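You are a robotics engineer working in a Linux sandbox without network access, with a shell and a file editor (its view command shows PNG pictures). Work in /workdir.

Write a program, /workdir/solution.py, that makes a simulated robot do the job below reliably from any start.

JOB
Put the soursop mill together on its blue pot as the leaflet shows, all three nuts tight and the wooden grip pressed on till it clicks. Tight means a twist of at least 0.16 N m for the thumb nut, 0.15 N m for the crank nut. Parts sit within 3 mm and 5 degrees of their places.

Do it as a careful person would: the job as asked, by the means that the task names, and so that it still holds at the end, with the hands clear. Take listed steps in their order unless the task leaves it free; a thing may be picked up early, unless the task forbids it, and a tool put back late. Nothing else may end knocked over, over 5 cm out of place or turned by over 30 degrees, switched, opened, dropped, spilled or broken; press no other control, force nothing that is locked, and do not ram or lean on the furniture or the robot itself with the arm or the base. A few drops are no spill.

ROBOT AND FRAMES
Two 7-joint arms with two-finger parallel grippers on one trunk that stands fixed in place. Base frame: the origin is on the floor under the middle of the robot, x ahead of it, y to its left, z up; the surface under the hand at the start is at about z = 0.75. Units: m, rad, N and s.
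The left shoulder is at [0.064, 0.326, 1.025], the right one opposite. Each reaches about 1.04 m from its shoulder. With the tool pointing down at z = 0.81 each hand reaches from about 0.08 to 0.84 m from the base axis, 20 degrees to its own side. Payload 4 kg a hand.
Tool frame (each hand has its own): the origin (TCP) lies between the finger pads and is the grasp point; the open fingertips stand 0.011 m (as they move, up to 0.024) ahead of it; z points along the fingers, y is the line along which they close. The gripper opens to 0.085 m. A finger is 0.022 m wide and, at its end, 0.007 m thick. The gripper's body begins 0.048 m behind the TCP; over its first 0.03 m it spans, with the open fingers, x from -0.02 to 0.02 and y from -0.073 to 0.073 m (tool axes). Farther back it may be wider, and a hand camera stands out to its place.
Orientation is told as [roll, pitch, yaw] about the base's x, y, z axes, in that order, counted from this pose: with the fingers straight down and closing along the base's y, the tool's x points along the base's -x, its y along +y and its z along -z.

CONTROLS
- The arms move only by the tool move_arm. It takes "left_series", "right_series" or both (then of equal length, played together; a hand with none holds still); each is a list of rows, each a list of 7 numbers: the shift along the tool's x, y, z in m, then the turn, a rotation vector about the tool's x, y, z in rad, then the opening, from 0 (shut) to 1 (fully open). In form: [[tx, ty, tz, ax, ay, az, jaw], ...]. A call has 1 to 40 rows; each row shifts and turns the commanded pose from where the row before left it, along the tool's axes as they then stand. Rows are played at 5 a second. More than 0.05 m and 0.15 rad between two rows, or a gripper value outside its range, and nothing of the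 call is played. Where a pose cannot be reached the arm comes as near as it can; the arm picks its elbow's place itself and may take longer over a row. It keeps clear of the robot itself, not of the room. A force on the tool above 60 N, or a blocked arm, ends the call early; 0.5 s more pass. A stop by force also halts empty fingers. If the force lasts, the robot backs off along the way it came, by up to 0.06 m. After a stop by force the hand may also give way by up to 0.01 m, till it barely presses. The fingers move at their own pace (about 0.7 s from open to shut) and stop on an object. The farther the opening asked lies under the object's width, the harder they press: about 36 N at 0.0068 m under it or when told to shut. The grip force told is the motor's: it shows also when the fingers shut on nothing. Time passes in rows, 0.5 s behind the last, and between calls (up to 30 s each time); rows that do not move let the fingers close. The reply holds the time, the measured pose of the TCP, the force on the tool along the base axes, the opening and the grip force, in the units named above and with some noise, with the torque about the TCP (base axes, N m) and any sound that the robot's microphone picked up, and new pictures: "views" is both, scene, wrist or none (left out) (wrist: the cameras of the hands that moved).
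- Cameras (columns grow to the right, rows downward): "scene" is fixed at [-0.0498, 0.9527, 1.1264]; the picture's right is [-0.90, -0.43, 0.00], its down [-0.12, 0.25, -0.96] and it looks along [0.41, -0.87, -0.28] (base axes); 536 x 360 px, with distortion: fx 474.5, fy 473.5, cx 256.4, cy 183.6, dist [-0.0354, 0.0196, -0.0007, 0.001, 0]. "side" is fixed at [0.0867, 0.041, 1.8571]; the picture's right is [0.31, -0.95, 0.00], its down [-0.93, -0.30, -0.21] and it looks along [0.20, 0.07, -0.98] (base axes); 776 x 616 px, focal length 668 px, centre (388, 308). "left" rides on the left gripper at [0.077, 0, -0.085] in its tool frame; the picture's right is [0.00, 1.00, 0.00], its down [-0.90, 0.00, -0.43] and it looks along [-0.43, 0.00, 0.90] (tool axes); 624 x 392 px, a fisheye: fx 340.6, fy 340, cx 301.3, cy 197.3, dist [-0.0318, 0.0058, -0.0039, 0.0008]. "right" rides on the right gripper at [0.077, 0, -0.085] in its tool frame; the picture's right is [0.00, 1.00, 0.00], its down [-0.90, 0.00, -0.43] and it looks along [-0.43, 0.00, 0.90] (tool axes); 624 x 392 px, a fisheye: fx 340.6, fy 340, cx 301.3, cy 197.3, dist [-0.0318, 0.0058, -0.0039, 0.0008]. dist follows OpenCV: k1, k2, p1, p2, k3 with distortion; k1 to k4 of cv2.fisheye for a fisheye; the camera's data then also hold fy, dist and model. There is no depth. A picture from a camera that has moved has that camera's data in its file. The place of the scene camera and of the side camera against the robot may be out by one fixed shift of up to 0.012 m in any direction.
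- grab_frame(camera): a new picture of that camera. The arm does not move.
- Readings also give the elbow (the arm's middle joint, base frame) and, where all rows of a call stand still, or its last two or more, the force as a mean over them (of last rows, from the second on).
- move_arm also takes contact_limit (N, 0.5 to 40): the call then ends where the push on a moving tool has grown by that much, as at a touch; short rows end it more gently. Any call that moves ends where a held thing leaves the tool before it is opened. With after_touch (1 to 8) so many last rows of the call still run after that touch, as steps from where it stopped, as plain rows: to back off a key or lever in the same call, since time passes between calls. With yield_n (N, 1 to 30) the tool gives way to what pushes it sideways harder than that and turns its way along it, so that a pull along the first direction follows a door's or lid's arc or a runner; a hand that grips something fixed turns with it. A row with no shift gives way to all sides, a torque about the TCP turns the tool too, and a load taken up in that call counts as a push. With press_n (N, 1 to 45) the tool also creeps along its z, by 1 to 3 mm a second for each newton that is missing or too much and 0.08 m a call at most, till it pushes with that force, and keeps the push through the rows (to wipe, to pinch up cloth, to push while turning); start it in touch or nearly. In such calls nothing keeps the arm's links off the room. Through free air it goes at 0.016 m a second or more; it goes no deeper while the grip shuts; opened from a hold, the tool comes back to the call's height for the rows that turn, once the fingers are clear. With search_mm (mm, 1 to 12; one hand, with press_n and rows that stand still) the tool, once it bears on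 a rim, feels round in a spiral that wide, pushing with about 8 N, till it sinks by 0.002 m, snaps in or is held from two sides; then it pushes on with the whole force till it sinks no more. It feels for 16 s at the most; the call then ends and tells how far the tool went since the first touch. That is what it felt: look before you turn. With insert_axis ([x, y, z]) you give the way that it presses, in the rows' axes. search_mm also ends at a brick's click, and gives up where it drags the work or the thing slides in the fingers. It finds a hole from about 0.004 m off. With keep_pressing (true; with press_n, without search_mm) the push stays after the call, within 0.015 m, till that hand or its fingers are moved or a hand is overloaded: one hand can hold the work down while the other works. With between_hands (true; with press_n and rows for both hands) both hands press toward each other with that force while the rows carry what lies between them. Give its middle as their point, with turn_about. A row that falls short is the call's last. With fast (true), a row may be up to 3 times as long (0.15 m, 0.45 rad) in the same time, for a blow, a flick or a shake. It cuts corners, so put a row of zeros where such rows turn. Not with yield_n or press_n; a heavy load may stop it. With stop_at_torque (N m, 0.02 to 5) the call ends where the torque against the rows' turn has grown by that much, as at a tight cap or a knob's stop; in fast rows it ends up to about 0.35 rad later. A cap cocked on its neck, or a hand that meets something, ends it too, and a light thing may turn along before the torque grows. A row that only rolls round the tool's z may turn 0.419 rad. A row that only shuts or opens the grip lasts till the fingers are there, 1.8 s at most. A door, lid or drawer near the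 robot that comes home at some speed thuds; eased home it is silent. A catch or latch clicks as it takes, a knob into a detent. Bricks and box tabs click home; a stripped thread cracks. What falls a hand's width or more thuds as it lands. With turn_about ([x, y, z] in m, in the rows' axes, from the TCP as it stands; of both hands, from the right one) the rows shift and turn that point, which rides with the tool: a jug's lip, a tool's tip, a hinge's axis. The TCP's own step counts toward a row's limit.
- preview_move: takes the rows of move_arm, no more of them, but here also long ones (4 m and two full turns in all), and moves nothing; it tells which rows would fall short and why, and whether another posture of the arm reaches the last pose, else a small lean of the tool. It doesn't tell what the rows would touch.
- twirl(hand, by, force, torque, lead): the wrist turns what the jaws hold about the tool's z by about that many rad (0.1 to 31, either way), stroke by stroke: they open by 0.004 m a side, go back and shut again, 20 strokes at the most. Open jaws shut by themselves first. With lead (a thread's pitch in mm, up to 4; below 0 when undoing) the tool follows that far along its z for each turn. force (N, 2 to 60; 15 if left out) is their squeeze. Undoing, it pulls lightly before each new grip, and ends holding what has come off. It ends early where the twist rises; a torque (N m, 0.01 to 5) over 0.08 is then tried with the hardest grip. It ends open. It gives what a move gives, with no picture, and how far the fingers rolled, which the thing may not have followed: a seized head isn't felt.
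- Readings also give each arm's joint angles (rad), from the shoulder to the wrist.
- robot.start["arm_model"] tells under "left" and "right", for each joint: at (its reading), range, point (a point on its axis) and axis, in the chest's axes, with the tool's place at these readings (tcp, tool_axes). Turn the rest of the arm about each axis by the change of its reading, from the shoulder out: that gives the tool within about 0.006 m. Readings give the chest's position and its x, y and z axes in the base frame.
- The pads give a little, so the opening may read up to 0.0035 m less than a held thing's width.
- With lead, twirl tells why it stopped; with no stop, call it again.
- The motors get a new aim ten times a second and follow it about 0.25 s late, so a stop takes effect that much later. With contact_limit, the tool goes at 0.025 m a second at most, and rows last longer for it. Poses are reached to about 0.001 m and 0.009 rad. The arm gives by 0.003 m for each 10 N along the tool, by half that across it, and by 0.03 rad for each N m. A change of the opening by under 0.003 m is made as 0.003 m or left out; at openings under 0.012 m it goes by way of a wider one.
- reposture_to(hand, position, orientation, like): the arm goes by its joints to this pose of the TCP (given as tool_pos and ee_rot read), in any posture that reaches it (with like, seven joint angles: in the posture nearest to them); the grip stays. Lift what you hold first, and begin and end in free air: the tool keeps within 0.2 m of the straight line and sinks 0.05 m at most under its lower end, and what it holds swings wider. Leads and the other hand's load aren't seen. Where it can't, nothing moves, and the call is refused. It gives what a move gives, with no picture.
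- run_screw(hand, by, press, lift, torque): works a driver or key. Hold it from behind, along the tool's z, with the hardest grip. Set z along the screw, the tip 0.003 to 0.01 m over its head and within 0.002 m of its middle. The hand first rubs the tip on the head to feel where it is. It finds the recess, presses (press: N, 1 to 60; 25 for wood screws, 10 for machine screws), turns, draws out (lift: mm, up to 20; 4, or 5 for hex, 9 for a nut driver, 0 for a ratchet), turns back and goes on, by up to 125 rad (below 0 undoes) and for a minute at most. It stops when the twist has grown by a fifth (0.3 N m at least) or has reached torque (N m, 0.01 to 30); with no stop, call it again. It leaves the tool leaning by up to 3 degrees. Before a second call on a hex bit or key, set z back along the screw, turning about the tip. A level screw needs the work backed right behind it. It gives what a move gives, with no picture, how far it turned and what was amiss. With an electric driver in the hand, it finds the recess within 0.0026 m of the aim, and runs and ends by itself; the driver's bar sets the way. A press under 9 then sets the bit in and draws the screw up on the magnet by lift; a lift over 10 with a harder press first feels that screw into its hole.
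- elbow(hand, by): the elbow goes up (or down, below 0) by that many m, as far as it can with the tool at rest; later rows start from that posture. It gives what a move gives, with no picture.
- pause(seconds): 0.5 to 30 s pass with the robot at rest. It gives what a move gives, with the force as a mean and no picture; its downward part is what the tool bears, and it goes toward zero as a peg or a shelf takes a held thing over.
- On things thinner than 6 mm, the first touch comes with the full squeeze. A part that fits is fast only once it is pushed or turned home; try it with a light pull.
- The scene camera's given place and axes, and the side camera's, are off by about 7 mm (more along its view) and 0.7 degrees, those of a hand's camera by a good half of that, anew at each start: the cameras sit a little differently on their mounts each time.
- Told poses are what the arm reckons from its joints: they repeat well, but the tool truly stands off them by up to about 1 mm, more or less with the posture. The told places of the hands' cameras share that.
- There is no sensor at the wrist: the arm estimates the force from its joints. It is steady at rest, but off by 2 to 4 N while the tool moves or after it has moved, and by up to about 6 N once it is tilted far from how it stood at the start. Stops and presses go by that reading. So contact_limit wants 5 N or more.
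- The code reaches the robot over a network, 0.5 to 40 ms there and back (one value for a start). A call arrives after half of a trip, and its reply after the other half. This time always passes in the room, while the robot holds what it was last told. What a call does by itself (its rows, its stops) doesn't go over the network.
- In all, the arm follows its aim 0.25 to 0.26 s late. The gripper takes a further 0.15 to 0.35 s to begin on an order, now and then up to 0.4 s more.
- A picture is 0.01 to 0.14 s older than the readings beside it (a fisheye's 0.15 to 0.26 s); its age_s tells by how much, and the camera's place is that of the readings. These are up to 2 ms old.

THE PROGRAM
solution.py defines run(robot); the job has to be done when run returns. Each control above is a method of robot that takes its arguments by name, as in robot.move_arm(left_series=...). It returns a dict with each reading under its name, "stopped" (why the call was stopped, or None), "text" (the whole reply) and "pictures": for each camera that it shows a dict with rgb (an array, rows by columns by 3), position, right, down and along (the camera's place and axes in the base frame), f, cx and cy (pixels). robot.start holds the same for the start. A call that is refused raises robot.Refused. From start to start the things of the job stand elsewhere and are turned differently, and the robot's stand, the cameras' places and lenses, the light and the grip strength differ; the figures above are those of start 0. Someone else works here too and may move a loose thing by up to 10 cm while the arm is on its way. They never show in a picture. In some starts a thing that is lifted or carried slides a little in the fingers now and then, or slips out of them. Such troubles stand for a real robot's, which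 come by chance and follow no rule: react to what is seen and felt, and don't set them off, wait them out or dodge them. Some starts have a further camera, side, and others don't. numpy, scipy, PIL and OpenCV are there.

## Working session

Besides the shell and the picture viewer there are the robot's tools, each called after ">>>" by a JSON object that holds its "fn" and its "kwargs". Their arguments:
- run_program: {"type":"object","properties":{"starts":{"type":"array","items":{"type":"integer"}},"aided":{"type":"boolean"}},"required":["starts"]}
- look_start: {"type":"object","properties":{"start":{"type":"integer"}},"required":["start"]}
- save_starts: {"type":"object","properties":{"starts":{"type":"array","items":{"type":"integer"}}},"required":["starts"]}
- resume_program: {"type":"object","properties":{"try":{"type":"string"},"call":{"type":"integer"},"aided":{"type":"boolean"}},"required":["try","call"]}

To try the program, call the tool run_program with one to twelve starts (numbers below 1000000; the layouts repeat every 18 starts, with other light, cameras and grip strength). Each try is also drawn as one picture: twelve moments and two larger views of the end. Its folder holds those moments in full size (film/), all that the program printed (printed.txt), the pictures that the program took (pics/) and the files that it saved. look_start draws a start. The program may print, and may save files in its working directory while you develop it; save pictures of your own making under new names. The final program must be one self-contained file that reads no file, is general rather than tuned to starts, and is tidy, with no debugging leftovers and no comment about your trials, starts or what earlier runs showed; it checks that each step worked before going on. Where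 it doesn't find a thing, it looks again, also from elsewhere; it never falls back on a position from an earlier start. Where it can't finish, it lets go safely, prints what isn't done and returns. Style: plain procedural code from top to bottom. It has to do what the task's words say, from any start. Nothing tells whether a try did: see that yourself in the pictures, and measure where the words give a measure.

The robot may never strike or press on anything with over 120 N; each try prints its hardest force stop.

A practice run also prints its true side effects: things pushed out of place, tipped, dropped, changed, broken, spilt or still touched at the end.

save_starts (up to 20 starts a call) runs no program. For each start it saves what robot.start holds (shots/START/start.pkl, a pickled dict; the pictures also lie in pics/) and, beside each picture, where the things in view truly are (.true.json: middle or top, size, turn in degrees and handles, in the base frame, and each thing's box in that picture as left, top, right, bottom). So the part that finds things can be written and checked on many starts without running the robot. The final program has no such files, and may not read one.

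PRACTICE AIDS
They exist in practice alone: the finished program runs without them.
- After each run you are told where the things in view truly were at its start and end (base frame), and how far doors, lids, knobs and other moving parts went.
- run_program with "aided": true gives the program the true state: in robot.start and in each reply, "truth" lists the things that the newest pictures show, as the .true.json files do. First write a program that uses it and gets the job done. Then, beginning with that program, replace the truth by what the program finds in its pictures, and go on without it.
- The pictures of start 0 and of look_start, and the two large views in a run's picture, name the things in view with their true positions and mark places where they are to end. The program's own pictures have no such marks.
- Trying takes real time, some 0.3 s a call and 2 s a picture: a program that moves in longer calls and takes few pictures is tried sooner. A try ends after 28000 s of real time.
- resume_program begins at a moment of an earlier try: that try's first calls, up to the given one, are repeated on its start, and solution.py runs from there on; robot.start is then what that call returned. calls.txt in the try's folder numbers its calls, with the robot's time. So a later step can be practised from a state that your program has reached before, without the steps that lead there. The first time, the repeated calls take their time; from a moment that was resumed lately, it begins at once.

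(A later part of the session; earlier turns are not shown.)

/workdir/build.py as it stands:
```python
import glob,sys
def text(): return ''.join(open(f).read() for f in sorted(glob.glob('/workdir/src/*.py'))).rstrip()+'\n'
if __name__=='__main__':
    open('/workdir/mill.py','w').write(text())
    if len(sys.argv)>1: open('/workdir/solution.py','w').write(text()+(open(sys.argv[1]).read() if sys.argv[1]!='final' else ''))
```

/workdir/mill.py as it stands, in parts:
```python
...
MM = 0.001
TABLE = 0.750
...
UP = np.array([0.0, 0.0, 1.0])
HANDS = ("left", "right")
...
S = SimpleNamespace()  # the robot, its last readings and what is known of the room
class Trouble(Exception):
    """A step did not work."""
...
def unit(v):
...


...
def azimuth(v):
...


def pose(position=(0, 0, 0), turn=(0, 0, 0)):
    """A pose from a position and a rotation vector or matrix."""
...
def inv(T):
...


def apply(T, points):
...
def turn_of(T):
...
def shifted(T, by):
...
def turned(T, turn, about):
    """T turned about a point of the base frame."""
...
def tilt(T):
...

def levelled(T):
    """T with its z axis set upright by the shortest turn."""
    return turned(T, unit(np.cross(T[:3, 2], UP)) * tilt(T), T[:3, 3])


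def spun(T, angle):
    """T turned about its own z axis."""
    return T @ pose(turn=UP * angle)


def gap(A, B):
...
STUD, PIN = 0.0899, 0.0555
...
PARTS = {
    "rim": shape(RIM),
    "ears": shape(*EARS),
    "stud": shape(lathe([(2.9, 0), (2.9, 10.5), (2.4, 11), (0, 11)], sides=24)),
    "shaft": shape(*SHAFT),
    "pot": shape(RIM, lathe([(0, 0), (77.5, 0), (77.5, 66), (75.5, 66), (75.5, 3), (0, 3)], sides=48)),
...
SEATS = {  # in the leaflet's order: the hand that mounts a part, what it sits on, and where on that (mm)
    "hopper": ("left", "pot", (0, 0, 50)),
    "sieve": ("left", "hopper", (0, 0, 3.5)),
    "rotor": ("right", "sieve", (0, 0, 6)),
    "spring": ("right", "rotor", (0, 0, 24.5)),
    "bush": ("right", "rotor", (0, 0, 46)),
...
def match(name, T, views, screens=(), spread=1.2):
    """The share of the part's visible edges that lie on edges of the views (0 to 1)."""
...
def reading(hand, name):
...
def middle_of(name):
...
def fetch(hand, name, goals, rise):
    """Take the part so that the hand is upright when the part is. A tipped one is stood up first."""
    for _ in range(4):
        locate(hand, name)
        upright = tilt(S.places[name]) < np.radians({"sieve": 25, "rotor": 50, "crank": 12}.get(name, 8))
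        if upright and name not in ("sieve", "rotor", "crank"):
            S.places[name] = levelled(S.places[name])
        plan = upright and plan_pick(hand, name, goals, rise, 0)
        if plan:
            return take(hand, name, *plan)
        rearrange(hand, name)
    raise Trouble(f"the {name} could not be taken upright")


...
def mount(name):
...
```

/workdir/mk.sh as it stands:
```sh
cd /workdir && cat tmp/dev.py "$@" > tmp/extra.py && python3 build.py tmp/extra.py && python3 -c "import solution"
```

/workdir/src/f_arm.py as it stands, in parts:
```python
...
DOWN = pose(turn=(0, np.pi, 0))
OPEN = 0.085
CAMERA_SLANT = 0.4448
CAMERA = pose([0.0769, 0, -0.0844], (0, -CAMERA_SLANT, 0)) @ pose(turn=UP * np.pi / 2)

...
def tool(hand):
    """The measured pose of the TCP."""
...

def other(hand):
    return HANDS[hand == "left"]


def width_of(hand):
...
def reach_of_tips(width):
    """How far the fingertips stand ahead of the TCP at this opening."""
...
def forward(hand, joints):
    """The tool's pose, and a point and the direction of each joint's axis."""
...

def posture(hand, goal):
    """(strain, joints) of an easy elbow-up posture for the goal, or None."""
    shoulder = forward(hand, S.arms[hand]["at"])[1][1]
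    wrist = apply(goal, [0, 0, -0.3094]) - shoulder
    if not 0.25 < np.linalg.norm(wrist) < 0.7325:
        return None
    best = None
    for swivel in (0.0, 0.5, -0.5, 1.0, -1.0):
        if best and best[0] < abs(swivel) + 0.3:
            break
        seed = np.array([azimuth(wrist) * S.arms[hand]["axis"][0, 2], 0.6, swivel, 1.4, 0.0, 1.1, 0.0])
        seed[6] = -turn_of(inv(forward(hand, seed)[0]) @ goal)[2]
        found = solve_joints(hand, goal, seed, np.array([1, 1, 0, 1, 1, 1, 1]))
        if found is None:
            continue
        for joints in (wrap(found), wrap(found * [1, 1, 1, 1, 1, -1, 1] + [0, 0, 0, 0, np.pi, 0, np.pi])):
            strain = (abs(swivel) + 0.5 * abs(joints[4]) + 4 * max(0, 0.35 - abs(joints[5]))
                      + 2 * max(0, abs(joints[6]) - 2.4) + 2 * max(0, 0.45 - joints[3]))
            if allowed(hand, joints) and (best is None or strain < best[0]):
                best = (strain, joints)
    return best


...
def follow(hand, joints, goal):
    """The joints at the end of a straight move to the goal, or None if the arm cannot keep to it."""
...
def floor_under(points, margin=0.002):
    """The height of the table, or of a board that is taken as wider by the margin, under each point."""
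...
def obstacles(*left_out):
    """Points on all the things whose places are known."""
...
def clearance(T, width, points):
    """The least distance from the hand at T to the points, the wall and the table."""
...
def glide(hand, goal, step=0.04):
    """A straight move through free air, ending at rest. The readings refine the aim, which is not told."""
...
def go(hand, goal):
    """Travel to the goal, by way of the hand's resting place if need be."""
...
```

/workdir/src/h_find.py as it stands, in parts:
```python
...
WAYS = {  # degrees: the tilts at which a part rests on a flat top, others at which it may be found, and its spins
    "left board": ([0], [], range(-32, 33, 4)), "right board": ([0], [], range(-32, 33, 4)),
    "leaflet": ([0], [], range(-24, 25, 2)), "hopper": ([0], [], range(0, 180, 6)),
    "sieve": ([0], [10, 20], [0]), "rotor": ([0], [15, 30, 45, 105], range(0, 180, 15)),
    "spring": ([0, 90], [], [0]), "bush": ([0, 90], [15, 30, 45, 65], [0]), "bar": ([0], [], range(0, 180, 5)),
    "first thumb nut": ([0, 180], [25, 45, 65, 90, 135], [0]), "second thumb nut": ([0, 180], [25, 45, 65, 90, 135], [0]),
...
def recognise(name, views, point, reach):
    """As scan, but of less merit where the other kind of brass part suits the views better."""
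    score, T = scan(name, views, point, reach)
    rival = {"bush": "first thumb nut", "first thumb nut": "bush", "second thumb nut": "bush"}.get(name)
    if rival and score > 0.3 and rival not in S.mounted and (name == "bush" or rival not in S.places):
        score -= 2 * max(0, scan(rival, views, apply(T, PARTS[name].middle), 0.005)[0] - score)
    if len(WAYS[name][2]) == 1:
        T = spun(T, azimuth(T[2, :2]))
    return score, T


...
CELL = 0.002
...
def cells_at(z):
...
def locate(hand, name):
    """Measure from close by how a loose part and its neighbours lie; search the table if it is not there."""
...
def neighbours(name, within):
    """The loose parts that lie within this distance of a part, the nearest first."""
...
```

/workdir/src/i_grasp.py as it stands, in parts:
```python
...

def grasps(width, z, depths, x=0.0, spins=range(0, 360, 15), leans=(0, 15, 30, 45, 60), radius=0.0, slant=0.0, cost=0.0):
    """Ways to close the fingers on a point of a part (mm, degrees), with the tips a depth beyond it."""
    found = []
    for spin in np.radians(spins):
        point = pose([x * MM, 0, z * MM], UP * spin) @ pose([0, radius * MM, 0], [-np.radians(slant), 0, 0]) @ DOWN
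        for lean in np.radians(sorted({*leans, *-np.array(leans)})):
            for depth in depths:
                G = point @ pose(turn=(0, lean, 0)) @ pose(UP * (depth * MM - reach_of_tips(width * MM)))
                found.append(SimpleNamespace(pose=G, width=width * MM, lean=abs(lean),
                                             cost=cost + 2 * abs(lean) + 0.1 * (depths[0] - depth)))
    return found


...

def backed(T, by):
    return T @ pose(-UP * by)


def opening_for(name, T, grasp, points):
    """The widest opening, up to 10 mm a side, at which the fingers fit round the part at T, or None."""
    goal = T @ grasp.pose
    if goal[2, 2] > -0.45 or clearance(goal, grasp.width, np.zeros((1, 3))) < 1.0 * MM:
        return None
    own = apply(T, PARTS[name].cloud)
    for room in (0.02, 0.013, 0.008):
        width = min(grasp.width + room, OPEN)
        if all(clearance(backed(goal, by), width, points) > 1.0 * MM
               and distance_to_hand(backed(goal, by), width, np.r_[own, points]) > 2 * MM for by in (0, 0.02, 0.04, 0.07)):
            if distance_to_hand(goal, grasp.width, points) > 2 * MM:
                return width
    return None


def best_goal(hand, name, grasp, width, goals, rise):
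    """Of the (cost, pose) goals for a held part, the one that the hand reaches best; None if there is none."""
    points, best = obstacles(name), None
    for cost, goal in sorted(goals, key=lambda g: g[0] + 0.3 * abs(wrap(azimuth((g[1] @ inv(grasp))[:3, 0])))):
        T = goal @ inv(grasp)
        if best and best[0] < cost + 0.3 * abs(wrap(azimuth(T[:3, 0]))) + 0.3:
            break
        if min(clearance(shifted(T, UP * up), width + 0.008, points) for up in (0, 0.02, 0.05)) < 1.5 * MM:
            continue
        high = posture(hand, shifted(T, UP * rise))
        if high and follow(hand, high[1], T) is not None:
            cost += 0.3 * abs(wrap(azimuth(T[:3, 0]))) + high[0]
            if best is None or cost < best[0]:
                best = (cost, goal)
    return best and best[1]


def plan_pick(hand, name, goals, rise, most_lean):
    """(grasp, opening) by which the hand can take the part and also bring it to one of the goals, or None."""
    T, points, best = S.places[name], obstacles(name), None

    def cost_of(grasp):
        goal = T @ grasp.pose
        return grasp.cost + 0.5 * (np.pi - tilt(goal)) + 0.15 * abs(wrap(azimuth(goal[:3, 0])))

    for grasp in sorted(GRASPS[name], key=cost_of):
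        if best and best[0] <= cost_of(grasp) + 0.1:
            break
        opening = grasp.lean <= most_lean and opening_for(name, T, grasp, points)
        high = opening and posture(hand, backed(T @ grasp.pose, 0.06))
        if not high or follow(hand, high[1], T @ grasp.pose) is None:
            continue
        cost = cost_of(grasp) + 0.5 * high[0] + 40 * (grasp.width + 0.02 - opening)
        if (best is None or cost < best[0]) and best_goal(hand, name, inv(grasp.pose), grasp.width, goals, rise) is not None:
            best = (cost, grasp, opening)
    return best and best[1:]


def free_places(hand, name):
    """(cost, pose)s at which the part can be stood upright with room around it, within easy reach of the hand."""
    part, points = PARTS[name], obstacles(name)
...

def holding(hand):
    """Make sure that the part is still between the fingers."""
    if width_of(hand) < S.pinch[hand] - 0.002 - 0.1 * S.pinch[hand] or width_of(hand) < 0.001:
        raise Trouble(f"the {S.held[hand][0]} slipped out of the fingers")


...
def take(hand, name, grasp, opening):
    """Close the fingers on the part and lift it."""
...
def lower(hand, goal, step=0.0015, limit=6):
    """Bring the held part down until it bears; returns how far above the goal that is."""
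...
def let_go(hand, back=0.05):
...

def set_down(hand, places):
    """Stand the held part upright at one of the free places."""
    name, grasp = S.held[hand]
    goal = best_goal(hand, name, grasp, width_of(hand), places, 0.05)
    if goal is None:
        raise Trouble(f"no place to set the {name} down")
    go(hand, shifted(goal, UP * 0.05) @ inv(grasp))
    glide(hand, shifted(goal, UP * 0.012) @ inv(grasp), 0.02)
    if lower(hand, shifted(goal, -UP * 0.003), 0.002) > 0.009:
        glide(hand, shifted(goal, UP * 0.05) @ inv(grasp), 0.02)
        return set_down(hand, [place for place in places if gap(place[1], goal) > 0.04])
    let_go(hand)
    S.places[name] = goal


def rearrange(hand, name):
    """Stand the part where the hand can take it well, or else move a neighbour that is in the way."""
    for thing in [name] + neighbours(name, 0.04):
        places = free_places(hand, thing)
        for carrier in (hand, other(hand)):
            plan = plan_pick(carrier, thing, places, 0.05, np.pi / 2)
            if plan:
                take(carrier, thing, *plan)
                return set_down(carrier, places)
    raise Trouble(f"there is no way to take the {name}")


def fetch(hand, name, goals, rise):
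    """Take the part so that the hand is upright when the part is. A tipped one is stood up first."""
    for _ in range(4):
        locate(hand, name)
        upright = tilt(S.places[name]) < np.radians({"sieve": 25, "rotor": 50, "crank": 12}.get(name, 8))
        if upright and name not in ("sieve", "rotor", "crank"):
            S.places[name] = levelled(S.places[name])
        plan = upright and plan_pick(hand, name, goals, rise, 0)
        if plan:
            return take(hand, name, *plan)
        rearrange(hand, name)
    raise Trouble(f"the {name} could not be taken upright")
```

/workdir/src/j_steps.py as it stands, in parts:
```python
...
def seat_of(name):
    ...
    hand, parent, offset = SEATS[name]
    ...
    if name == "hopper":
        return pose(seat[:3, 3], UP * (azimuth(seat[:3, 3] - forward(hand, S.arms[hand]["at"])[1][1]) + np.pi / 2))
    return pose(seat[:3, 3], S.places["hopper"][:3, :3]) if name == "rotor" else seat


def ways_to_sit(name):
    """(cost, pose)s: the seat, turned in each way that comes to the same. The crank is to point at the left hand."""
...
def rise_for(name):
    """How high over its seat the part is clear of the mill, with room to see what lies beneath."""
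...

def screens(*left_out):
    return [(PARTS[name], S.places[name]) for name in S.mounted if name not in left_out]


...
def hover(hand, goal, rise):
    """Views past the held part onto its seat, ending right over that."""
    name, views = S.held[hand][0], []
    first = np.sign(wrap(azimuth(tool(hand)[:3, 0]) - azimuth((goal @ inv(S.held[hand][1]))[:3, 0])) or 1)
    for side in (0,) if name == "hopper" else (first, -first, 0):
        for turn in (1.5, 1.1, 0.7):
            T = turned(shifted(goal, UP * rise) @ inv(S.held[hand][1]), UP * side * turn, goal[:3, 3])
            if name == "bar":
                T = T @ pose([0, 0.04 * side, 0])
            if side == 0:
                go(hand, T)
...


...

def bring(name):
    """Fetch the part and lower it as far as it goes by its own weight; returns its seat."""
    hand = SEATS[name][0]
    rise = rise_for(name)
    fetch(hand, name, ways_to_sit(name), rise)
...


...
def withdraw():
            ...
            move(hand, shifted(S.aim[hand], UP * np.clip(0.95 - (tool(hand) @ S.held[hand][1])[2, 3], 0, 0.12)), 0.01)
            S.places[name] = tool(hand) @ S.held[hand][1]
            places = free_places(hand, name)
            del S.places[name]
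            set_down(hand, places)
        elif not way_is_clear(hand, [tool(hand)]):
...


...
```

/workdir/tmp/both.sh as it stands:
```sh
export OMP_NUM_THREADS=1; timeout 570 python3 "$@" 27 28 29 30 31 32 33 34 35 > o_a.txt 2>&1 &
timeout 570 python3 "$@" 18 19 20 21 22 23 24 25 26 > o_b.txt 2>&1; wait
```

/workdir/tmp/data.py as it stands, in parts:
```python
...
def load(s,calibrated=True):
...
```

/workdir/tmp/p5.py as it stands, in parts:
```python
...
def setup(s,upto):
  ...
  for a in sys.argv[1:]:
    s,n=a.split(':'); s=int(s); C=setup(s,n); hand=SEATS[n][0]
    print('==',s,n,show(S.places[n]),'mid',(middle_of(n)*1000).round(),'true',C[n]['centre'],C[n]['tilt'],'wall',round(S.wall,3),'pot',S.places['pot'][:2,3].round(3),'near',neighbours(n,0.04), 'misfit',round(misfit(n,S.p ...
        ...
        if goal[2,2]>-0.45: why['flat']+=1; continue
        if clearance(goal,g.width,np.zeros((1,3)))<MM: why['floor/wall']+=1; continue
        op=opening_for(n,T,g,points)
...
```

```bash
cd /workdir && python3 - <<'E'
import re
def sub(f,a,b,n=1):
    s=open(f).read(); assert s.count(a)>=1,(f,a); open(f,'w').write(s.replace(a,b) if n==0 else s.replace(a,b,n))
def cut(f,a,b,new):
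    s=open(f).read(); i=s.index(a); j=s.index(b,i) if b else len(s); open(f,'w').write(s[:i]+new+s[j:])
G='src/i_grasp.py'
cut(G,'def grasps(','def backed(','''def grasps(width, z, depths, x=0.0, spins=range(0, 360, 15), leans=range(0, 91, 15), radius=0.0, slant=0.0, cost=0.0):
    """Ways to close the fingers on a point of a part (mm, degrees), with the tips a depth beyond it."""
    found = []
    for spin in np.radians(spins):
        point = pose([x * MM, 0, z * MM], UP * spin) @ pose([0, radius * MM, 0], [-np.radians(slant), 0, 0]) @ DOWN
        for lean in np.radians(sorted({*leans, *-np.array(leans)})):
            for depth in depths:
                G = point @ pose(turn=(0, lean, 0)) @ pose(UP * (depth * MM - reach_of_tips(width * MM)))
                found.append(SimpleNamespace(pose=G, width=width * MM, cost=cost + 0.1 * (depths[0] - depth)))
    return found


GRASPS = {
    "hopper": grasps(3.5, 55, [10], leans=[0], radius=74.5, slant=26.8),
    "sieve": grasps(16, 12, [6.5, 3], leans=[0, 15]),
    "rotor": grasps(10, 70, [12]),
    "spring": grasps(17.8, 11, [4, 1.5, -0.5]),
    "bush": grasps(22.4, 4.5, [3, 1.5, -1]),
    "bar": grasps(23.7, 3, [2.5], spins=[0, 180], leans=[0, 15]),
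    "first thumb nut": grasps(25, 10.7, [5.5, 3.5, 1]),
    "crank": [grasp for x in (10, 22, 34) for grasp in grasps(20.8, 6, [4.5, 2, 0], x, [0, 180], [0, 15, 30], cost=x / 50)]
    + [grasp for slant in (90, -90) for grasp in grasps(12, 6, [5, 2], 25, [0, 180], [0, 15], slant=slant)]
    + grasps(8, 23, [2, 0.5], PIN / MM, [90, 270], [45, 60], cost=1),
    "crank nut": grasps(28.6, 9, [5, 3, 1]),
    "grip": grasps(26.8, 31, [8, 5, 2]),
}
GRASPS["second thumb nut"] = GRASPS["first thumb nut"]


''')
cut(G,'def best_goal(','def holding(','''def best_goal(hand, name, grasp, width, goals, rise):
    """Of the (cost, pose) goals for a held part, the one that the hand reaches best; None if there is none."""
    points, best, back = obstacles(name), (np.inf, None), inv(grasp)
    for cost, goal in sorted(((c + 0.3 * abs(azimuth((T @ back)[:3, 0])), T) for c, T in goals), key=lambda g: g[0]):
        T = goal @ back
        if best[0] < cost + 0.3:
            break
        if in_reach(hand, T) and min(clearance(shifted(T, UP * up), width + 0.008, points) for up in (0, 0.02, 0.05)) > 1.5 * MM:
            high = posture(hand, shifted(T, UP * rise))
            if high and cost + high[0] < best[0] and follow(hand, high[1], T) is not None:
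                best = (cost + high[0], goal)
    return best[1]


def plan_pick(hand, name, goals, rise, most_lean):
    """(grasp, opening) by which the hand can take the part and also bring it to one of the goals, or None.

    At the goal the hand may lean by most_lean degrees.
    """
    T, points, best = S.places[name], obstacles(name), None
    options = []
    for grasp in GRASPS[name] if goals else ():
        here, lean = T @ grasp.pose, np.pi - tilt(goals[0][1] @ grasp.pose)
        if lean < np.radians(most_lean + 1) and here[2, 2] < -0.45 and in_reach(hand, here):
            options.append((grasp.cost + 2 * lean + 0.5 * (np.pi - tilt(here)) + 0.15 * abs(azimuth(here[:3, 0])), grasp))
    for cost, grasp in sorted(options, key=lambda option: option[0]):
        if best and best[0] <= cost + 0.1:
            break
        opening = opening_for(name, T, grasp, points)
        high = opening and posture(hand, backed(T @ grasp.pose, 0.06))
        if not high or follow(hand, high[1], T @ grasp.pose) is None:
            continue
        cost += 0.5 * high[0] + 40 * (grasp.width + 0.02 - opening)
        if (best is None or cost < best[0]) and best_goal(hand, name, inv(grasp.pose), grasp.width, goals, rise) is not None:
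            best = (cost, grasp, opening)
    return best and best[1:]


def free_places(name, hands, T):
    """(cost, pose)s, 3 mm up, at which the part can be put down tilted as at T, with room around it, for these hands."""
    part, points = PARTS[name], obstacles(name)
    outline = (part.cloud - part.middle) @ T[:3, :3].T
    radius = np.linalg.norm(outline[:, :2], axis=1).max()
    cells = cells_at(TABLE)[::6, ::6][ndimage.distance_transform_edt(S.table)[::6, ::6] * CELL > radius + 0.03]
    cells[:, 2] = floor_under(cells, radius + 0.012)
    low, tall = (cKDTree(points[(points[:, 2] > z) & (points[:, 2] < 0.95), :2]).query(cells[:, :2])[0] - radius
                 for z in (0, TABLE + 0.055))
    room = np.minimum(np.minimum(low, tall / 2), (cells[:, 1] - S.wall) / 3.5)
    costs = 2 * np.linalg.norm(cells - apply(T, part.middle), axis=1) - 30 * np.minimum(room, 0.065)
    for hand in hands:
        costs += 15 * np.maximum(np.abs(np.linalg.norm(cells[:, :2] - shoulder(hand)[:2], axis=1) - 0.47) - 0.08, 0)
    costs[(room < 0.02) | (cells[:, 2] != floor_under(cells, -radius - 0.006))] = np.inf
    places = []
    while len(places) < 60 and np.isfinite(costs).any():
        cost, cell = costs.min(), cells[costs.argmin()]
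        for spin in np.arange(12) * np.pi / 6:
            place = pose(cell + UP * (0.003 - outline[:, 2].min()), UP * spin) @ pose(turn=T[:3, :3]) @ pose(-part.middle)
            places.append((cost - 2 * place[:2, 2] @ unit(EASY[:2] - cell[:2]), place))
        costs[np.linalg.norm(cells - cell, axis=1) < 0.07] = np.inf
    return places


''')
cut(G,'def set_down(',None,'''def set_down(hand, places):
    """Put the held part down at one of the free places."""
    name, grasp = S.held[hand]
    goal = best_goal(hand, name, grasp, width_of(hand), places, 0.05)
    if goal is None:
        raise Trouble(f"no place to set the {name} down")
    go(hand, shifted(goal, UP * 0.05) @ inv(grasp))
    glide(hand, shifted(goal, UP * 0.009) @ inv(grasp), 0.02)
    if lower(hand, shifted(goal, -UP * 0.005), 0.0015) > 0.009:
        glide(hand, shifted(goal, UP * 0.05) @ inv(grasp), 0.02)
        return set_down(hand, [place for place in places if gap(place[1], goal) > 0.04])
    let_go(hand)
    S.places[name] = shifted(goal, -UP * 0.003)


def plan_move(hand, name):
    """How to stand the part where the hand can take it well, else to lay it there, else to move a neighbour."""
    for thing in [name] + neighbours(name, 0.04):
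        T = S.places[thing]
        attitudes = [levelled(T)] * (thing != "rotor" or tilt(T) > 1) + [T] * (thing == "rotor" or tilt(T) > 0.15)
        for carrier in (hand, other(hand)):
            for attitude in attitudes:
                places = free_places(thing, {hand, carrier}, attitude)
                plan = plan_pick(carrier, thing, places, 0.05, 60)
                if plan:
                    return carrier, thing, plan, places
    raise Trouble(f"there is no way to take the {name}")


def fetch(hand, name, goals, rise):
    """Take the part in a way that suits its goals. One that is tipped, hemmed in or too far is put elsewhere first."""
    for _ in range(5):
        locate(hand, name)
        most_lean = {"hopper": 30, "sieve": 15, "rotor": 30, "crank": 15}.get(name, 0)
        if not most_lean and tilt(S.places[name]) < np.radians(8):
            S.places[name] = levelled(S.places[name])
        plan = tilt(S.places[name]) < np.radians(1.7 * most_lean + 1) and plan_pick(hand, name, goals, rise, most_lean)
        if plan:
            return take(hand, name, *plan)
        carrier, thing, plan, places = plan_move(hand, name)
        take(carrier, thing, *plan)
        set_down(carrier, places)
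    raise Trouble(f"the {name} could not be taken upright")


''')
sub(G,'''    if goal[2, 2] > -0.45 or clearance(goal''','''    if clearance(goal''')
F='src/f_arm.py'
cut(F,'def posture(','    best = None\n    for swivel','''def shoulder(hand):
    return S.arms[hand]["point"][1] + S.now["chest position"]


def in_reach(hand, T):
    return 0.25 < np.linalg.norm(apply(T, -UP * WRIST) - shoulder(hand)) < 0.7325


def posture(hand, goal):
    """(strain, joints) of an easy elbow-up posture for the goal, or None."""
    if not in_reach(hand, goal):
        return None
    wrist = apply(goal, -UP * WRIST) - shoulder(hand)
''')
sub(F,'OPEN = 0.085\n','OPEN = 0.085\nWRIST = 0.3094\n')
sub(F,'''def other(hand):''','''EASY = np.array([0.2, 0.0, 1.2])  # a part is easy to stand up when its top points here


def other(hand):''')
sub(F,'''1.06])}


EASY''','''1.06])}
EASY''')
H='src/h_find.py'
sub(H,'''    if len(WAYS[name][2]) == 1:
''','''    if name in ("spring", "bush") and T[:3, 2] @ (EASY - T[:3, 3]) < 0:
        T = T @ pose(2 * PARTS[name].middle, (0, np.pi, 0))
    if len(WAYS[name][2]) == 1:
''')
J='src/j_steps.py'
sub(J,'forward(hand, S.arms[hand]["at"])[1][1]','shoulder(hand)')
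sub(J,'''def screens(''','''def hand_for(name):
    """The hand on whose side the part is kept, unless its seat is too far for that."""
    grasp = max(GRASPS[name], key=lambda grasp: -grasp.pose[2, 2] - grasp.cost)
    over = [shifted(T, UP * (rise_for(name) + 0.01)) @ grasp.pose for _, T in ways_to_sit(name)]
    hand = SEATS[name][0]
    return hand if name == "crank nut" or any(in_reach(hand, T) for T in over) else other(hand)


def screens(''')
sub(J,'''def bring(name):''','''def bring(hand, name):''')
sub(J,'''    hand = SEATS[name][0]
    rise = rise_for(name)''','''    rise = rise_for(name)''')
sub(J,'''    hand = SEATS[name][0]
    seat = bring(name)''','''    hand = hand_for(name)
    seat = bring(hand, name)''')
cut(J,'    name, views = S.held[hand][0], []','            if side == 0:','''    name, views = S.held[hand][0], []
    over = shifted(goal, UP * rise) @ inv(S.held[hand][1])
    first = np.sign(turn_of(inv(over) @ tool(hand))[2] or 1)
    for side in (0,) if name == "hopper" else (first, -first, 0):
        for turn in (1.5, 1.1, 0.7):
            T = spun(over, side * turn) @ pose([0, -0.04 * side * (name == "bar"), 0])
''')
sub(J,'''            S.places[name] = tool(hand) @ S.held[hand][1]
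            places = free_places(hand, name)
            del S.places[name]
            set_down(hand, places)''','''            set_down(hand, free_places(name, [hand], levelled(tool(hand) @ S.held[hand][1])))''')
E
python3 build.py; cat > tmp/p4.py <<'E'
from p5 import *
def tl(T): return f'{np.degrees(np.pi-tilt(T)):.0f}'
for s in map(int,sys.argv[1:]):
    setup(s,'hopper'); o=f'{s}'
    for n in ('spring','bush'):
        T=S.places[n]
        if T[:3, 2] @ (EASY - T[:3, 3]) < 0: T = T @ pose(2 * PARTS[n].middle, (0, np.pi, 0)); S.places[n]=spun(T, azimuth(T[2, :2]))
    for n in SEATS:
        hand=hand_for(n); t1=time.time(); rise=rise_for(n); goals=ways_to_sit(n); note_='' if hand==SEATS[n][0] else ' SWAP'
        for k in range(4):
            ml={"hopper": 30, "sieve": 15, "rotor": 30, "crank": 15}.get(n, 0)
            if not ml and tilt(S.places[n])<np.radians(8): S.places[n]=levelled(S.places[n])
            plan=tilt(S.places[n]) < np.radians(1.7 * ml + 1) and plan_pick(hand,n,goals,rise,ml)
            if plan: break
            try: c,thing,p,places=plan_move(hand,n)
            except Trouble: note_+=' NOWAY'; break
            g=best_goal(c,thing,inv(p[0].pose),p[0].width,places,0.05)
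            note_+=f' [{"" if thing==n else "MOVE "+thing}{"" if c==hand else " OTHER"} t{np.degrees(tilt(S.places[thing])):.0f}>{np.degrees(tilt(g)):.0f} {tl(S.places[thing]@p[0].pose)}/{tl(g@p[0].pose)} w{(p[1]-p[0].width)*1000:.0f} c{p[0].cost:.1f} d{gap(g,S.places[thing])*100:.0f}]'
            S.places[thing]=shifted(g,-UP*0.003)
        if plan and plan[1]-plan[0].width<0.019: note_+=f' w{(plan[1]-plan[0].width)*1000:.0f}'
        if plan and plan[0].cost>0.01+0.2*(n=='crank'): note_+=f' c{plan[0].cost:.1f}'
        if plan and n!='hopper' and tl(plan[0].pose)!='0': note_+=' L'+tl(plan[0].pose)
        if not plan: note_+=' FAIL'
        if time.time()-t1>4: note_+=f' {time.time()-t1:.0f}s'
        if note_: o+=f'|{n}{note_}'
        S.places[n]=goals[0][1]; S.mounted.append(n)
    print(o,flush=True)
E
cd tmp; sh both.sh p4.py; cat o_b.txt o_a.txt
```

```text
Traceback (most recent call last):
  File "/workdir/tmp/p4.py", line 15, in <module>
    try: c,thing,p,places=plan_move(hand,n)
                          ~~~~~~~~~^^^^^^^^
  File "/workdir/mill.py", line 1313, in plan_move
    attitudes = [levelled(T)] * (thing != "rotor" or tilt(T) > 1) + [T] * (thing == "rotor" or tilt(T) > 0.15)
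                                                                    ~~~~^~~~~~~~~~~~~~~~~~~~~~~~~~~~~~~~~~~~~~
TypeError: can't multiply sequence by non-int of type 'numpy.bool'
Traceback (most recent call last):
  File "/workdir/tmp/p4.py", line 15, in <module>
    try: c,thing,p,places=plan_move(hand,n)
                          ~~~~~~~~~^^^^^^^^
  File "/workdir/mill.py", line 1313, in plan_move
    attitudes = [levelled(T)] * (thing != "rotor" or tilt(T) > 1) + [T] * (thing == "rotor" or tilt(T) > 0.15)
                                                                    ~~~~^~~~~~~~~~~~~~~~~~~~~~~~~~~~~~~~~~~~~~
TypeError: can't multiply sequence by non-int of type 'numpy.bool'
```

```bash
cd /workdir && cat > tmp/ed.py <<'E'
def sub(f,a,b,n=1):
    f='/workdir/src/'+[x for x in __import__('os').listdir('/workdir/src') if x[0]==f][0] if len(f)==1 else f
    s=open(f).read(); assert s.count(a)>=1,(f,a); open(f,'w').write(s.replace(a,b) if n==0 else s.replace(a,b,n))
def cut(f,a,b,new):
    f='/workdir/src/'+[x for x in __import__('os').listdir('/workdir/src') if x[0]==f][0] if len(f)==1 else f
    s=open(f).read(); i=s.index(a); j=s.index(b,i) if b else len(s); open(f,'w').write(s[:i]+new+s[j:])
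E
PYTHONPATH=tmp python3 - <<'E'
from ed import *
cut('a','def levelled(','def spun(','''def levelled(T, to=0.0):
    """T with its z axis set upright, or to this tilt, by the shortest turn."""
    return turned(T, unit(np.cross(T[:3, 2], UP) + 1e-7 * T[:3, 0]) * (tilt(T) - to), T[:3, 3])


''')
cut('i','        attitudes = [','        for carrier','''        attitudes = [T] if thing == "rotor" and tilt(T) < 1 else [levelled(T), levelled(T, min(tilt(T), np.pi / 2))]
''')
E
python3 build.py; cd tmp; sh both.sh p4.py; cat o_b.txt o_a.txt
```

```text
18|sieve c0.4 L15|crank nut [ t42>0 27/15 w20 c0.0 d6]|grip [ t85>0 40/45 w20 c0.3 d8]
19|rotor L15|bush [ OTHER t48>0 33/15 w20 c0.0 d30]|second thumb nut [ t47>0 11/45 w20 c0.0 d14]|crank [ t90>0 45/45 w20 c1.1 d30]|crank nut [ t63>0 63/0 w20 c0.2 d11]|grip [ t85>0 25/60 w20 c0.0 d6]
20|rotor L30|grip SWAP [ OTHER t85>85 5/5 w20 c0.0 d37] [ t85>0 55/30 w20 c0.3 d2]
21|crank nut [ t42>0 11/45 w20 c0.2 d14]|grip [ t85>0 40/45 w20 c0.3 d14]
22|bush [ t11>0 11/0 w20 c0.4 d14]|first thumb nut [ t48>0 48/0 w20 c0.2 d4]|grip [ t85>0 29/60 w20 c0.6 d23]
23|rotor L30|bush c0.2|crank [ t30>0 16/45 w20 c1.0 d14]|crank nut [ t42>0 11/45 w20 c0.2 d25]|grip SWAP [ t85>0 29/60 w20 c0.6 d20]
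24|spring [ t90>0 30/60 w20 c0.2 d5]|bush c0.2|grip SWAP [ t85>0 40/45 w20 c0.3 d25]
25|grip [ t85>0 40/45 w20 c0.3 d9]
26|rotor SWAP [ t18>18 42/42 w20 c0.0 d80]|spring SWAP|bush SWAP [ t0>0 15/15 w20 c0.4 d27]|first thumb nut [ t48>0 21/30 w20 c0.2 d10]|crank SWAP [ OTHER t90>0 30/60 w20 c1.0 d22]|grip SWAP [ t85>0 29/60 w20 c0.6 d28]
27|rotor L30|bush [ t27>0 13/15 w20 c0.4 d27]|second thumb nut [ t43>0 43/0 w20 c0.2 d6]|grip [ t85>0 40/45 w20 c0.3 d20]
28|sieve c0.4 L15|rotor L15|spring [ t90>90 0/0 w20 c0.0 d18] [ t90>0 30/60 w20 c0.5 d1]|bush c0.2|crank c0.4
29|second thumb nut [ t43>0 13/30 w20 c0.0 d10]|crank [ t36>0 9/45 w20 c1.0 d26]|grip [ t85>0 25/60 w20 c0.6 d11]
30|crank w8 c0.4|crank nut [ t42>0 12/30 w20 c0.0 d22]|grip [ t85>0 40/45 w20 c0.3 d5]
31|grip [ t85>0 40/45 w20 c0.3 d11]
32|bush c0.2|second thumb nut [ t49>0 12/45 w20 c0.0 d11]|crank c0.5|grip [ t85>85 5/5 w20 c0.0 d6] [ t85>0 40/45 w20 c0.3 d1]
33|spring [ t90>90 0/0 w20 c0.0 d2] [ t90>0 30/60 w20 c0.2 d1]|bush [MOVE crank t0>0 0/0 w20 c0.2 d8] [ t33>0 18/15 w20 c0.0 d13]|grip [ t85>0 40/45 w20 c0.3 d20]
34|first thumb nut [ t44>0 44/0 w20 c0.2 d3]|crank [ t81>81 9/9 w13 c0.0 d27] [ t81>0 36/45 w20 c1.0 d3]|grip SWAP [ OTHER t85>0 40/45 w20 c0.3 d42]
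35|rotor SWAP [ t0>0 45/45 w20 c0.0 d60]|spring SWAP [ t0>0 30/30 w20 c0.0 d28]|bush SWAP [ OTHER t0>0 0/0 w20 c0.2 d28]|bar SWAP NOWAY FAIL|crank SWAP [ t24>0 22/45 w20 c1.0 d48]|grip SWAP [ OTHER t85>85 5/5 w20 c0.0 d31] [ t85>0 55/30 w20 c0.3 d3]
```

```bash
cd /workdir && PYTHONPATH=tmp python3 - <<'E'
from ed import *
cut('i','        most_lean = {"hopper"','        if plan:\n            return take','''        upright = tilt(S.places[name]) < np.radians({"sieve": 25, "rotor": 50, "crank": 12}.get(name, 8))
        if upright and name not in ("sieve", "rotor", "crank"):
            S.places[name] = levelled(S.places[name])
        plan = upright and plan_pick(hand, name, goals, rise, 0 if "nut" in name else 30)
''')
cut('j','def hand_for(','def screens(','')
sub('j','hand = hand_for(name)','hand = SEATS[name][0]')
sub('i','grasps(23.7, 3, [2.5], spins','grasps(23.7, 3, [2.5, 1.2], spins')
sub('tmp/p4.py',"hand=hand_for(n)","hand=SEATS[n][0]")
cut('tmp/p4.py','            ml={','            if plan: break','''            up=tilt(S.places[n])<np.radians({"sieve": 25, "rotor": 50, "crank": 12}.get(n,8))
            if up and n not in('sieve','rotor','crank'): S.places[n]=levelled(S.places[n])
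            plan=up and plan_pick(hand,n,goals,rise,0 if 'nut' in n else 30)
''')
E
python3 build.py; cd tmp; sh both.sh p4.py; cat o_b.txt o_a.txt | sed 's/\[[^]]*\]/[]/g'
```

```text
18|sieve c0.4 L15|crank nut []|grip []
19|rotor L15|bush []|second thumb nut []|crank []|crank nut []|grip []
20|rotor L30|grip [] [] L15
21|crank nut []|grip []
22|bush []|first thumb nut []|grip []
23|rotor L30|bush c0.2|crank []|crank nut []|grip [] L15
24|spring []|bush c0.2|grip [] L15 6s
25|crank []|grip []
26|rotor L15|first thumb nut []|crank [] c0.5 L15|grip [] L15
27|rotor L30|bush []|second thumb nut []|grip []
28|sieve c0.4 L15|rotor L15|spring [] []|bush c0.2|crank c0.4
29|second thumb nut []|crank []|grip []
30|crank w8 c0.4|crank nut []|grip []
31|grip []
32|bush c0.2|second thumb nut []|crank c0.5|grip [] []
33|spring [] []|bush [] []|grip []
34|first thumb nut []|crank [] []|grip [] L15 6s
35|rotor L15|spring L15 13s|bush c0.2|crank [] c0.5 L15|grip [] [] L15
```

```bash
cd /workdir && cat > tmp/dev.py <<'E'

# ---- development harness
import pickle,os,sys,time,json,traceback,builtins
np.set_printoptions(precision=2,suppress=True,linewidth=200)
D=SimpleNamespace(calls=0,fits=[],log=None,t0=time.time(),quiet=0,truth={},last={},lastlook=0)
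def log(*a):
    if D.log is None: D.log=open('log.txt','a')
    builtins.print(f'[{D.calls} {float(S.now.get("clock",0)) if hasattr(S,"now") else 0:.0f}s]',*a,file=D.log,flush=True)
def print(*a): builtins.print(*a); log('PRINT',*a)
NAMES={'enamel catch pot':'pot','mill hopper':'hopper','sieve disc':'sieve','red paddle rotor':'rotor','coil spring':'spring','brass bush':'bush','bridge bar':'bar','crank arm':'crank','crank nut':'crank nut','wooden crank grip':'grip','thumb nut':'thumb nut'}
class Proxy:
    def __init__(s,r): s.r=r; s.Refused=r.Refused; s.start=r.start
    def __getattr__(s,k):
        def f(**kw):
            try: rep=getattr(s.r,k)(**kw)
            except s.Refused as e: log('REFUSED',k,e); raise
            D.calls+=1; D.last=rep
            if rep.get('truth'): D.truth=rep['truth']
            t=rep.get('text','')
            extra=[l for l in t.split('\n') if l.strip() and not l.startswith(('clock','left_','right_','chest','picture','truth','left joints','right joints','stopped in row'))]
            hand=kw.get('hand') or ('left' if 'left_series' in kw else 'right')
            with open('trace.txt','a') as h:
                if hand+'_tool_pos' in rep: h.write(f'{D.calls} {rep["clock"]} {k} {hand} {len(kw.get(hand+"_series",[]))} {np.array(rep[hand+"_tool_pos"])*1000} {np.degrees(rep[hand+"_ee_rot"])} F{np.array(rep[hand+"_wrist_force"])} T{np.array(rep[hand+"_torque"])} w{rep[hand+"_grip_width"]*1000:.1f} {kw.get("contact_limit","")} {(rep.get("stopped") or "")[:40]}\n')
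            if k!='grab_frame' and (rep.get('stopped') or extra): log(k,{a:(round(b,2) if isinstance(b,float) else b) for a,b in kw.items() if 'series' not in a and a not in('views','like','position','orientation')},'|',(rep.get('stopped') or '')[:110],'|',' / '.join(extra)[:400])
            return rep
        return f
def show(T): return f'{(T[:3,3]*1000).round(1)} tilt {np.degrees(tilt(T)):.1f}@{np.degrees(azimuth(T[:3,2])):.0f} yaw {np.degrees(azimuth(T[:3,0])):.1f}'
def vs_truth(name,T):
    c=apply(T,PARTS[name].middle); L=[t for t in D.truth if NAMES.get(t['name'])==name.replace('first ','').replace('second ','')]
    if not L: return ''
    t=min(L,key=lambda t:np.linalg.norm(c-t['centre'])); return f'TRUE-ME {((t["centre"]-c)*1000).round(1)} tilt {t["tilt"]} yaw {t["yaw"]}'
_look=look
def look(hand):
    v=_look(hand); v.id=(os.getcwd(),D.calls,hand); v.width=float(reading(hand,'grip_width')); D.lastlook=D.calls
    with open('views.pkl','ab') as f: pickle.dump(dict(id=v.id,width=v.width,reading=tool(hand),aim=S.aim[hand],held=S.held[hand],mount=S.mount[hand],places=dict(S.places),mounted=list(S.mounted),truth=D.last.get('truth'),**{k:getattr(v,k) for k in('tool','focal','centre','dist')},rgb=v.rgb.astype(np.uint8)),f)
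    return v
def keep(name,T,views):
    with open('fits.pkl','ab') as f: pickle.dump((D.calls,name,T,[(v.id,v.pose) for v in views]),f)
_fit=fit
def fit(name,start,views,slack,*a,**k):
    T=_fit(name,start,views,slack,*a,**k)
    if not D.quiet:
        sc=k.get('screens',a[1] if len(a)>1 else ())
        log('  fit',name,[v.id[1] for v in views],show(T),'d',((T[:3,3]-start[:3,3])*1000).round(1),'m',np.array([match(name,T,[v],sc) for v in views]),vs_truth(name,T) if T[2,3]>0.5 else '')
        keep(name,T,views)
    return T
def wrap_fn(name,before=None,after=None,quiet=0):
    f=globals()[name]
    def g(*a,**k):
        if before: before(*a,**k)
        D.quiet+=quiet
        try: r=f(*a,**k)
        finally: D.quiet-=quiet
        if after: after(r,*a,**k)
        return r
    globals()[name]=g
def _rec(r,name,views,point,reach):
    if not D.quiet: log('  recognise',name,[v.id[1] for v in views],f'{r[0]:.2f}',show(r[1]),vs_truth(name,r[1])); keep(name,r[1],views)
wrap_fn('recognise',after=_rec,quiet=1)
wrap_fn('find_fittings',quiet=1)
wrap_fn('find_mill',before=lambda *a:log('FIND MILL'),quiet=1)
wrap_fn('take_stock',after=lambda r,v:log('stock',[x.id[1] for x in v],{n:(middle_of(n)*1000).round().astype(int).tolist()+[round(np.degrees(tilt(S.places[n])))] if n in S.places else None for n in SEATS if n not in S.mounted}),quiet=1)
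wrap_fn('take',before=lambda h,n,g,o:log('take',h,n,f'lean {np.degrees(np.pi-tilt(g.pose)):.0f} tooltilt {np.degrees(np.pi-tilt(S.places[n]@g.pose)):.0f} cost {g.cost:.1f} room {(o-g.width)*1000:.0f}'),after=lambda r,h,n,g,o:log('  taken',f'pinch {S.pinch[h]*1000:.1f} now {width_of(h)*1000:.1f} off plan',(S.held[h][1][:3,3]-inv(g.pose)[:3,3])*1000))
wrap_fn('lower',after=lambda r,h,g,*a,**k:log('  lower',S.held[h][0],f'short {r*1000:.1f}',((tool(h)@S.held[h][1])[:2,3]*1000).round(1),'F',reading(h,'wrist_force')))
wrap_fn('set_down',before=lambda h,p:log('set_down',h,S.held[h][0]))
wrap_fn('sits',after=lambda r,h,n,seat,v:log('sits',n,r,'seat',show(seat)))
wrap_fn('twirl',after=lambda r,h,*a:log('  twirled',r,show(tool(h)@DOWN)))
def checkpoint(tag):
    pickle.dump((D.calls,{k:v for k,v in vars(S).items() if k!='robot'}),open(f'cp_{tag}.pkl','wb')); log('CHECKPOINT',tag,f'real {time.time()-D.t0:.0f}')
wrap_fn('mount',before=lambda n:checkpoint(f'{D.calls}_{n.replace(" ","_")}'))
_run=run
def run(robot):
    try: _run(Proxy(robot))
    except Exception: log(traceback.format_exc()); raise
    finally: checkpoint('end')
def restore(robot,path):
    D.calls,st=pickle.load(open('/workdir/runs/'+path,'rb')); vars(S).update(st); S.robot=robot; S.samples={h:0 for h in HANDS}; D.t0=time.time()
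    S.now.update({k:v for k,v in robot.start.items() if k.startswith(('left_','right_','clock'))})
E
sh mk.sh; grep -n "fingers rolled" -r runs/01[0-2]*/log.txt | head -5; grep -n "sound" -r runs/*/log.txt runs/*/calls.txt | head; df -h /workdir | tail -1; free -m
```

```text
runs/010_start13/log.txt:1:[414] twirl {'hand': 'left', 'by': 6.28, 'lead': 1.0, 'torque': 0.25} |  | fingers rolled: 6.283 / strokes: 3
runs/010_start13/log.txt:2:[414] TWIRL {'by': 6.28, 'lead': 1.0, 'torque': 0.25} [447.  214.6 906.2] tilt 178.5@165 yaw -179.9 w 38.1 F [0.3 0.2 0.6] T [-0.05  0.13  0.11] clock 639.9 ['stopped', 'text', 'clock', 'fingers rolled', 'strokes', 'truth', 'pictures']
runs/010_start13/log.txt:4:[416] twirl {'hand': 'left', 'by': 12.56, 'lead': 1.0, 'torque': 0.25} |  | fingers rolled: 12.566 / strokes: 5
runs/010_start13/log.txt:5:[416] TWIRL {'by': 12.56, 'lead': 1.0, 'torque': 0.25} [445.9 215.  903.1] tilt 178.2@144 yaw 179.8 w 38.1 F [-1.1 -1.1 -0.7] T [ 0.04 -0.03 -0.01] clock 700.5 ['stopped', 'text', 'clock', 'fingers rolled', 'strokes', 'truth', 'pictures']
runs/010_start13/log.txt:7:[418] twirl {'hand': 'left', 'by': 31, 'lead': 1.0, 'torque': 0.25} |  | fingers rolled: 13.614 / strokes: 5
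/dev/vda        252G  2.7G   79G   4% /
               total        used        free      shared  buff/cache   available
Mem:            3984         365        3549          13         292        3619
Swap:              0           0           0
```

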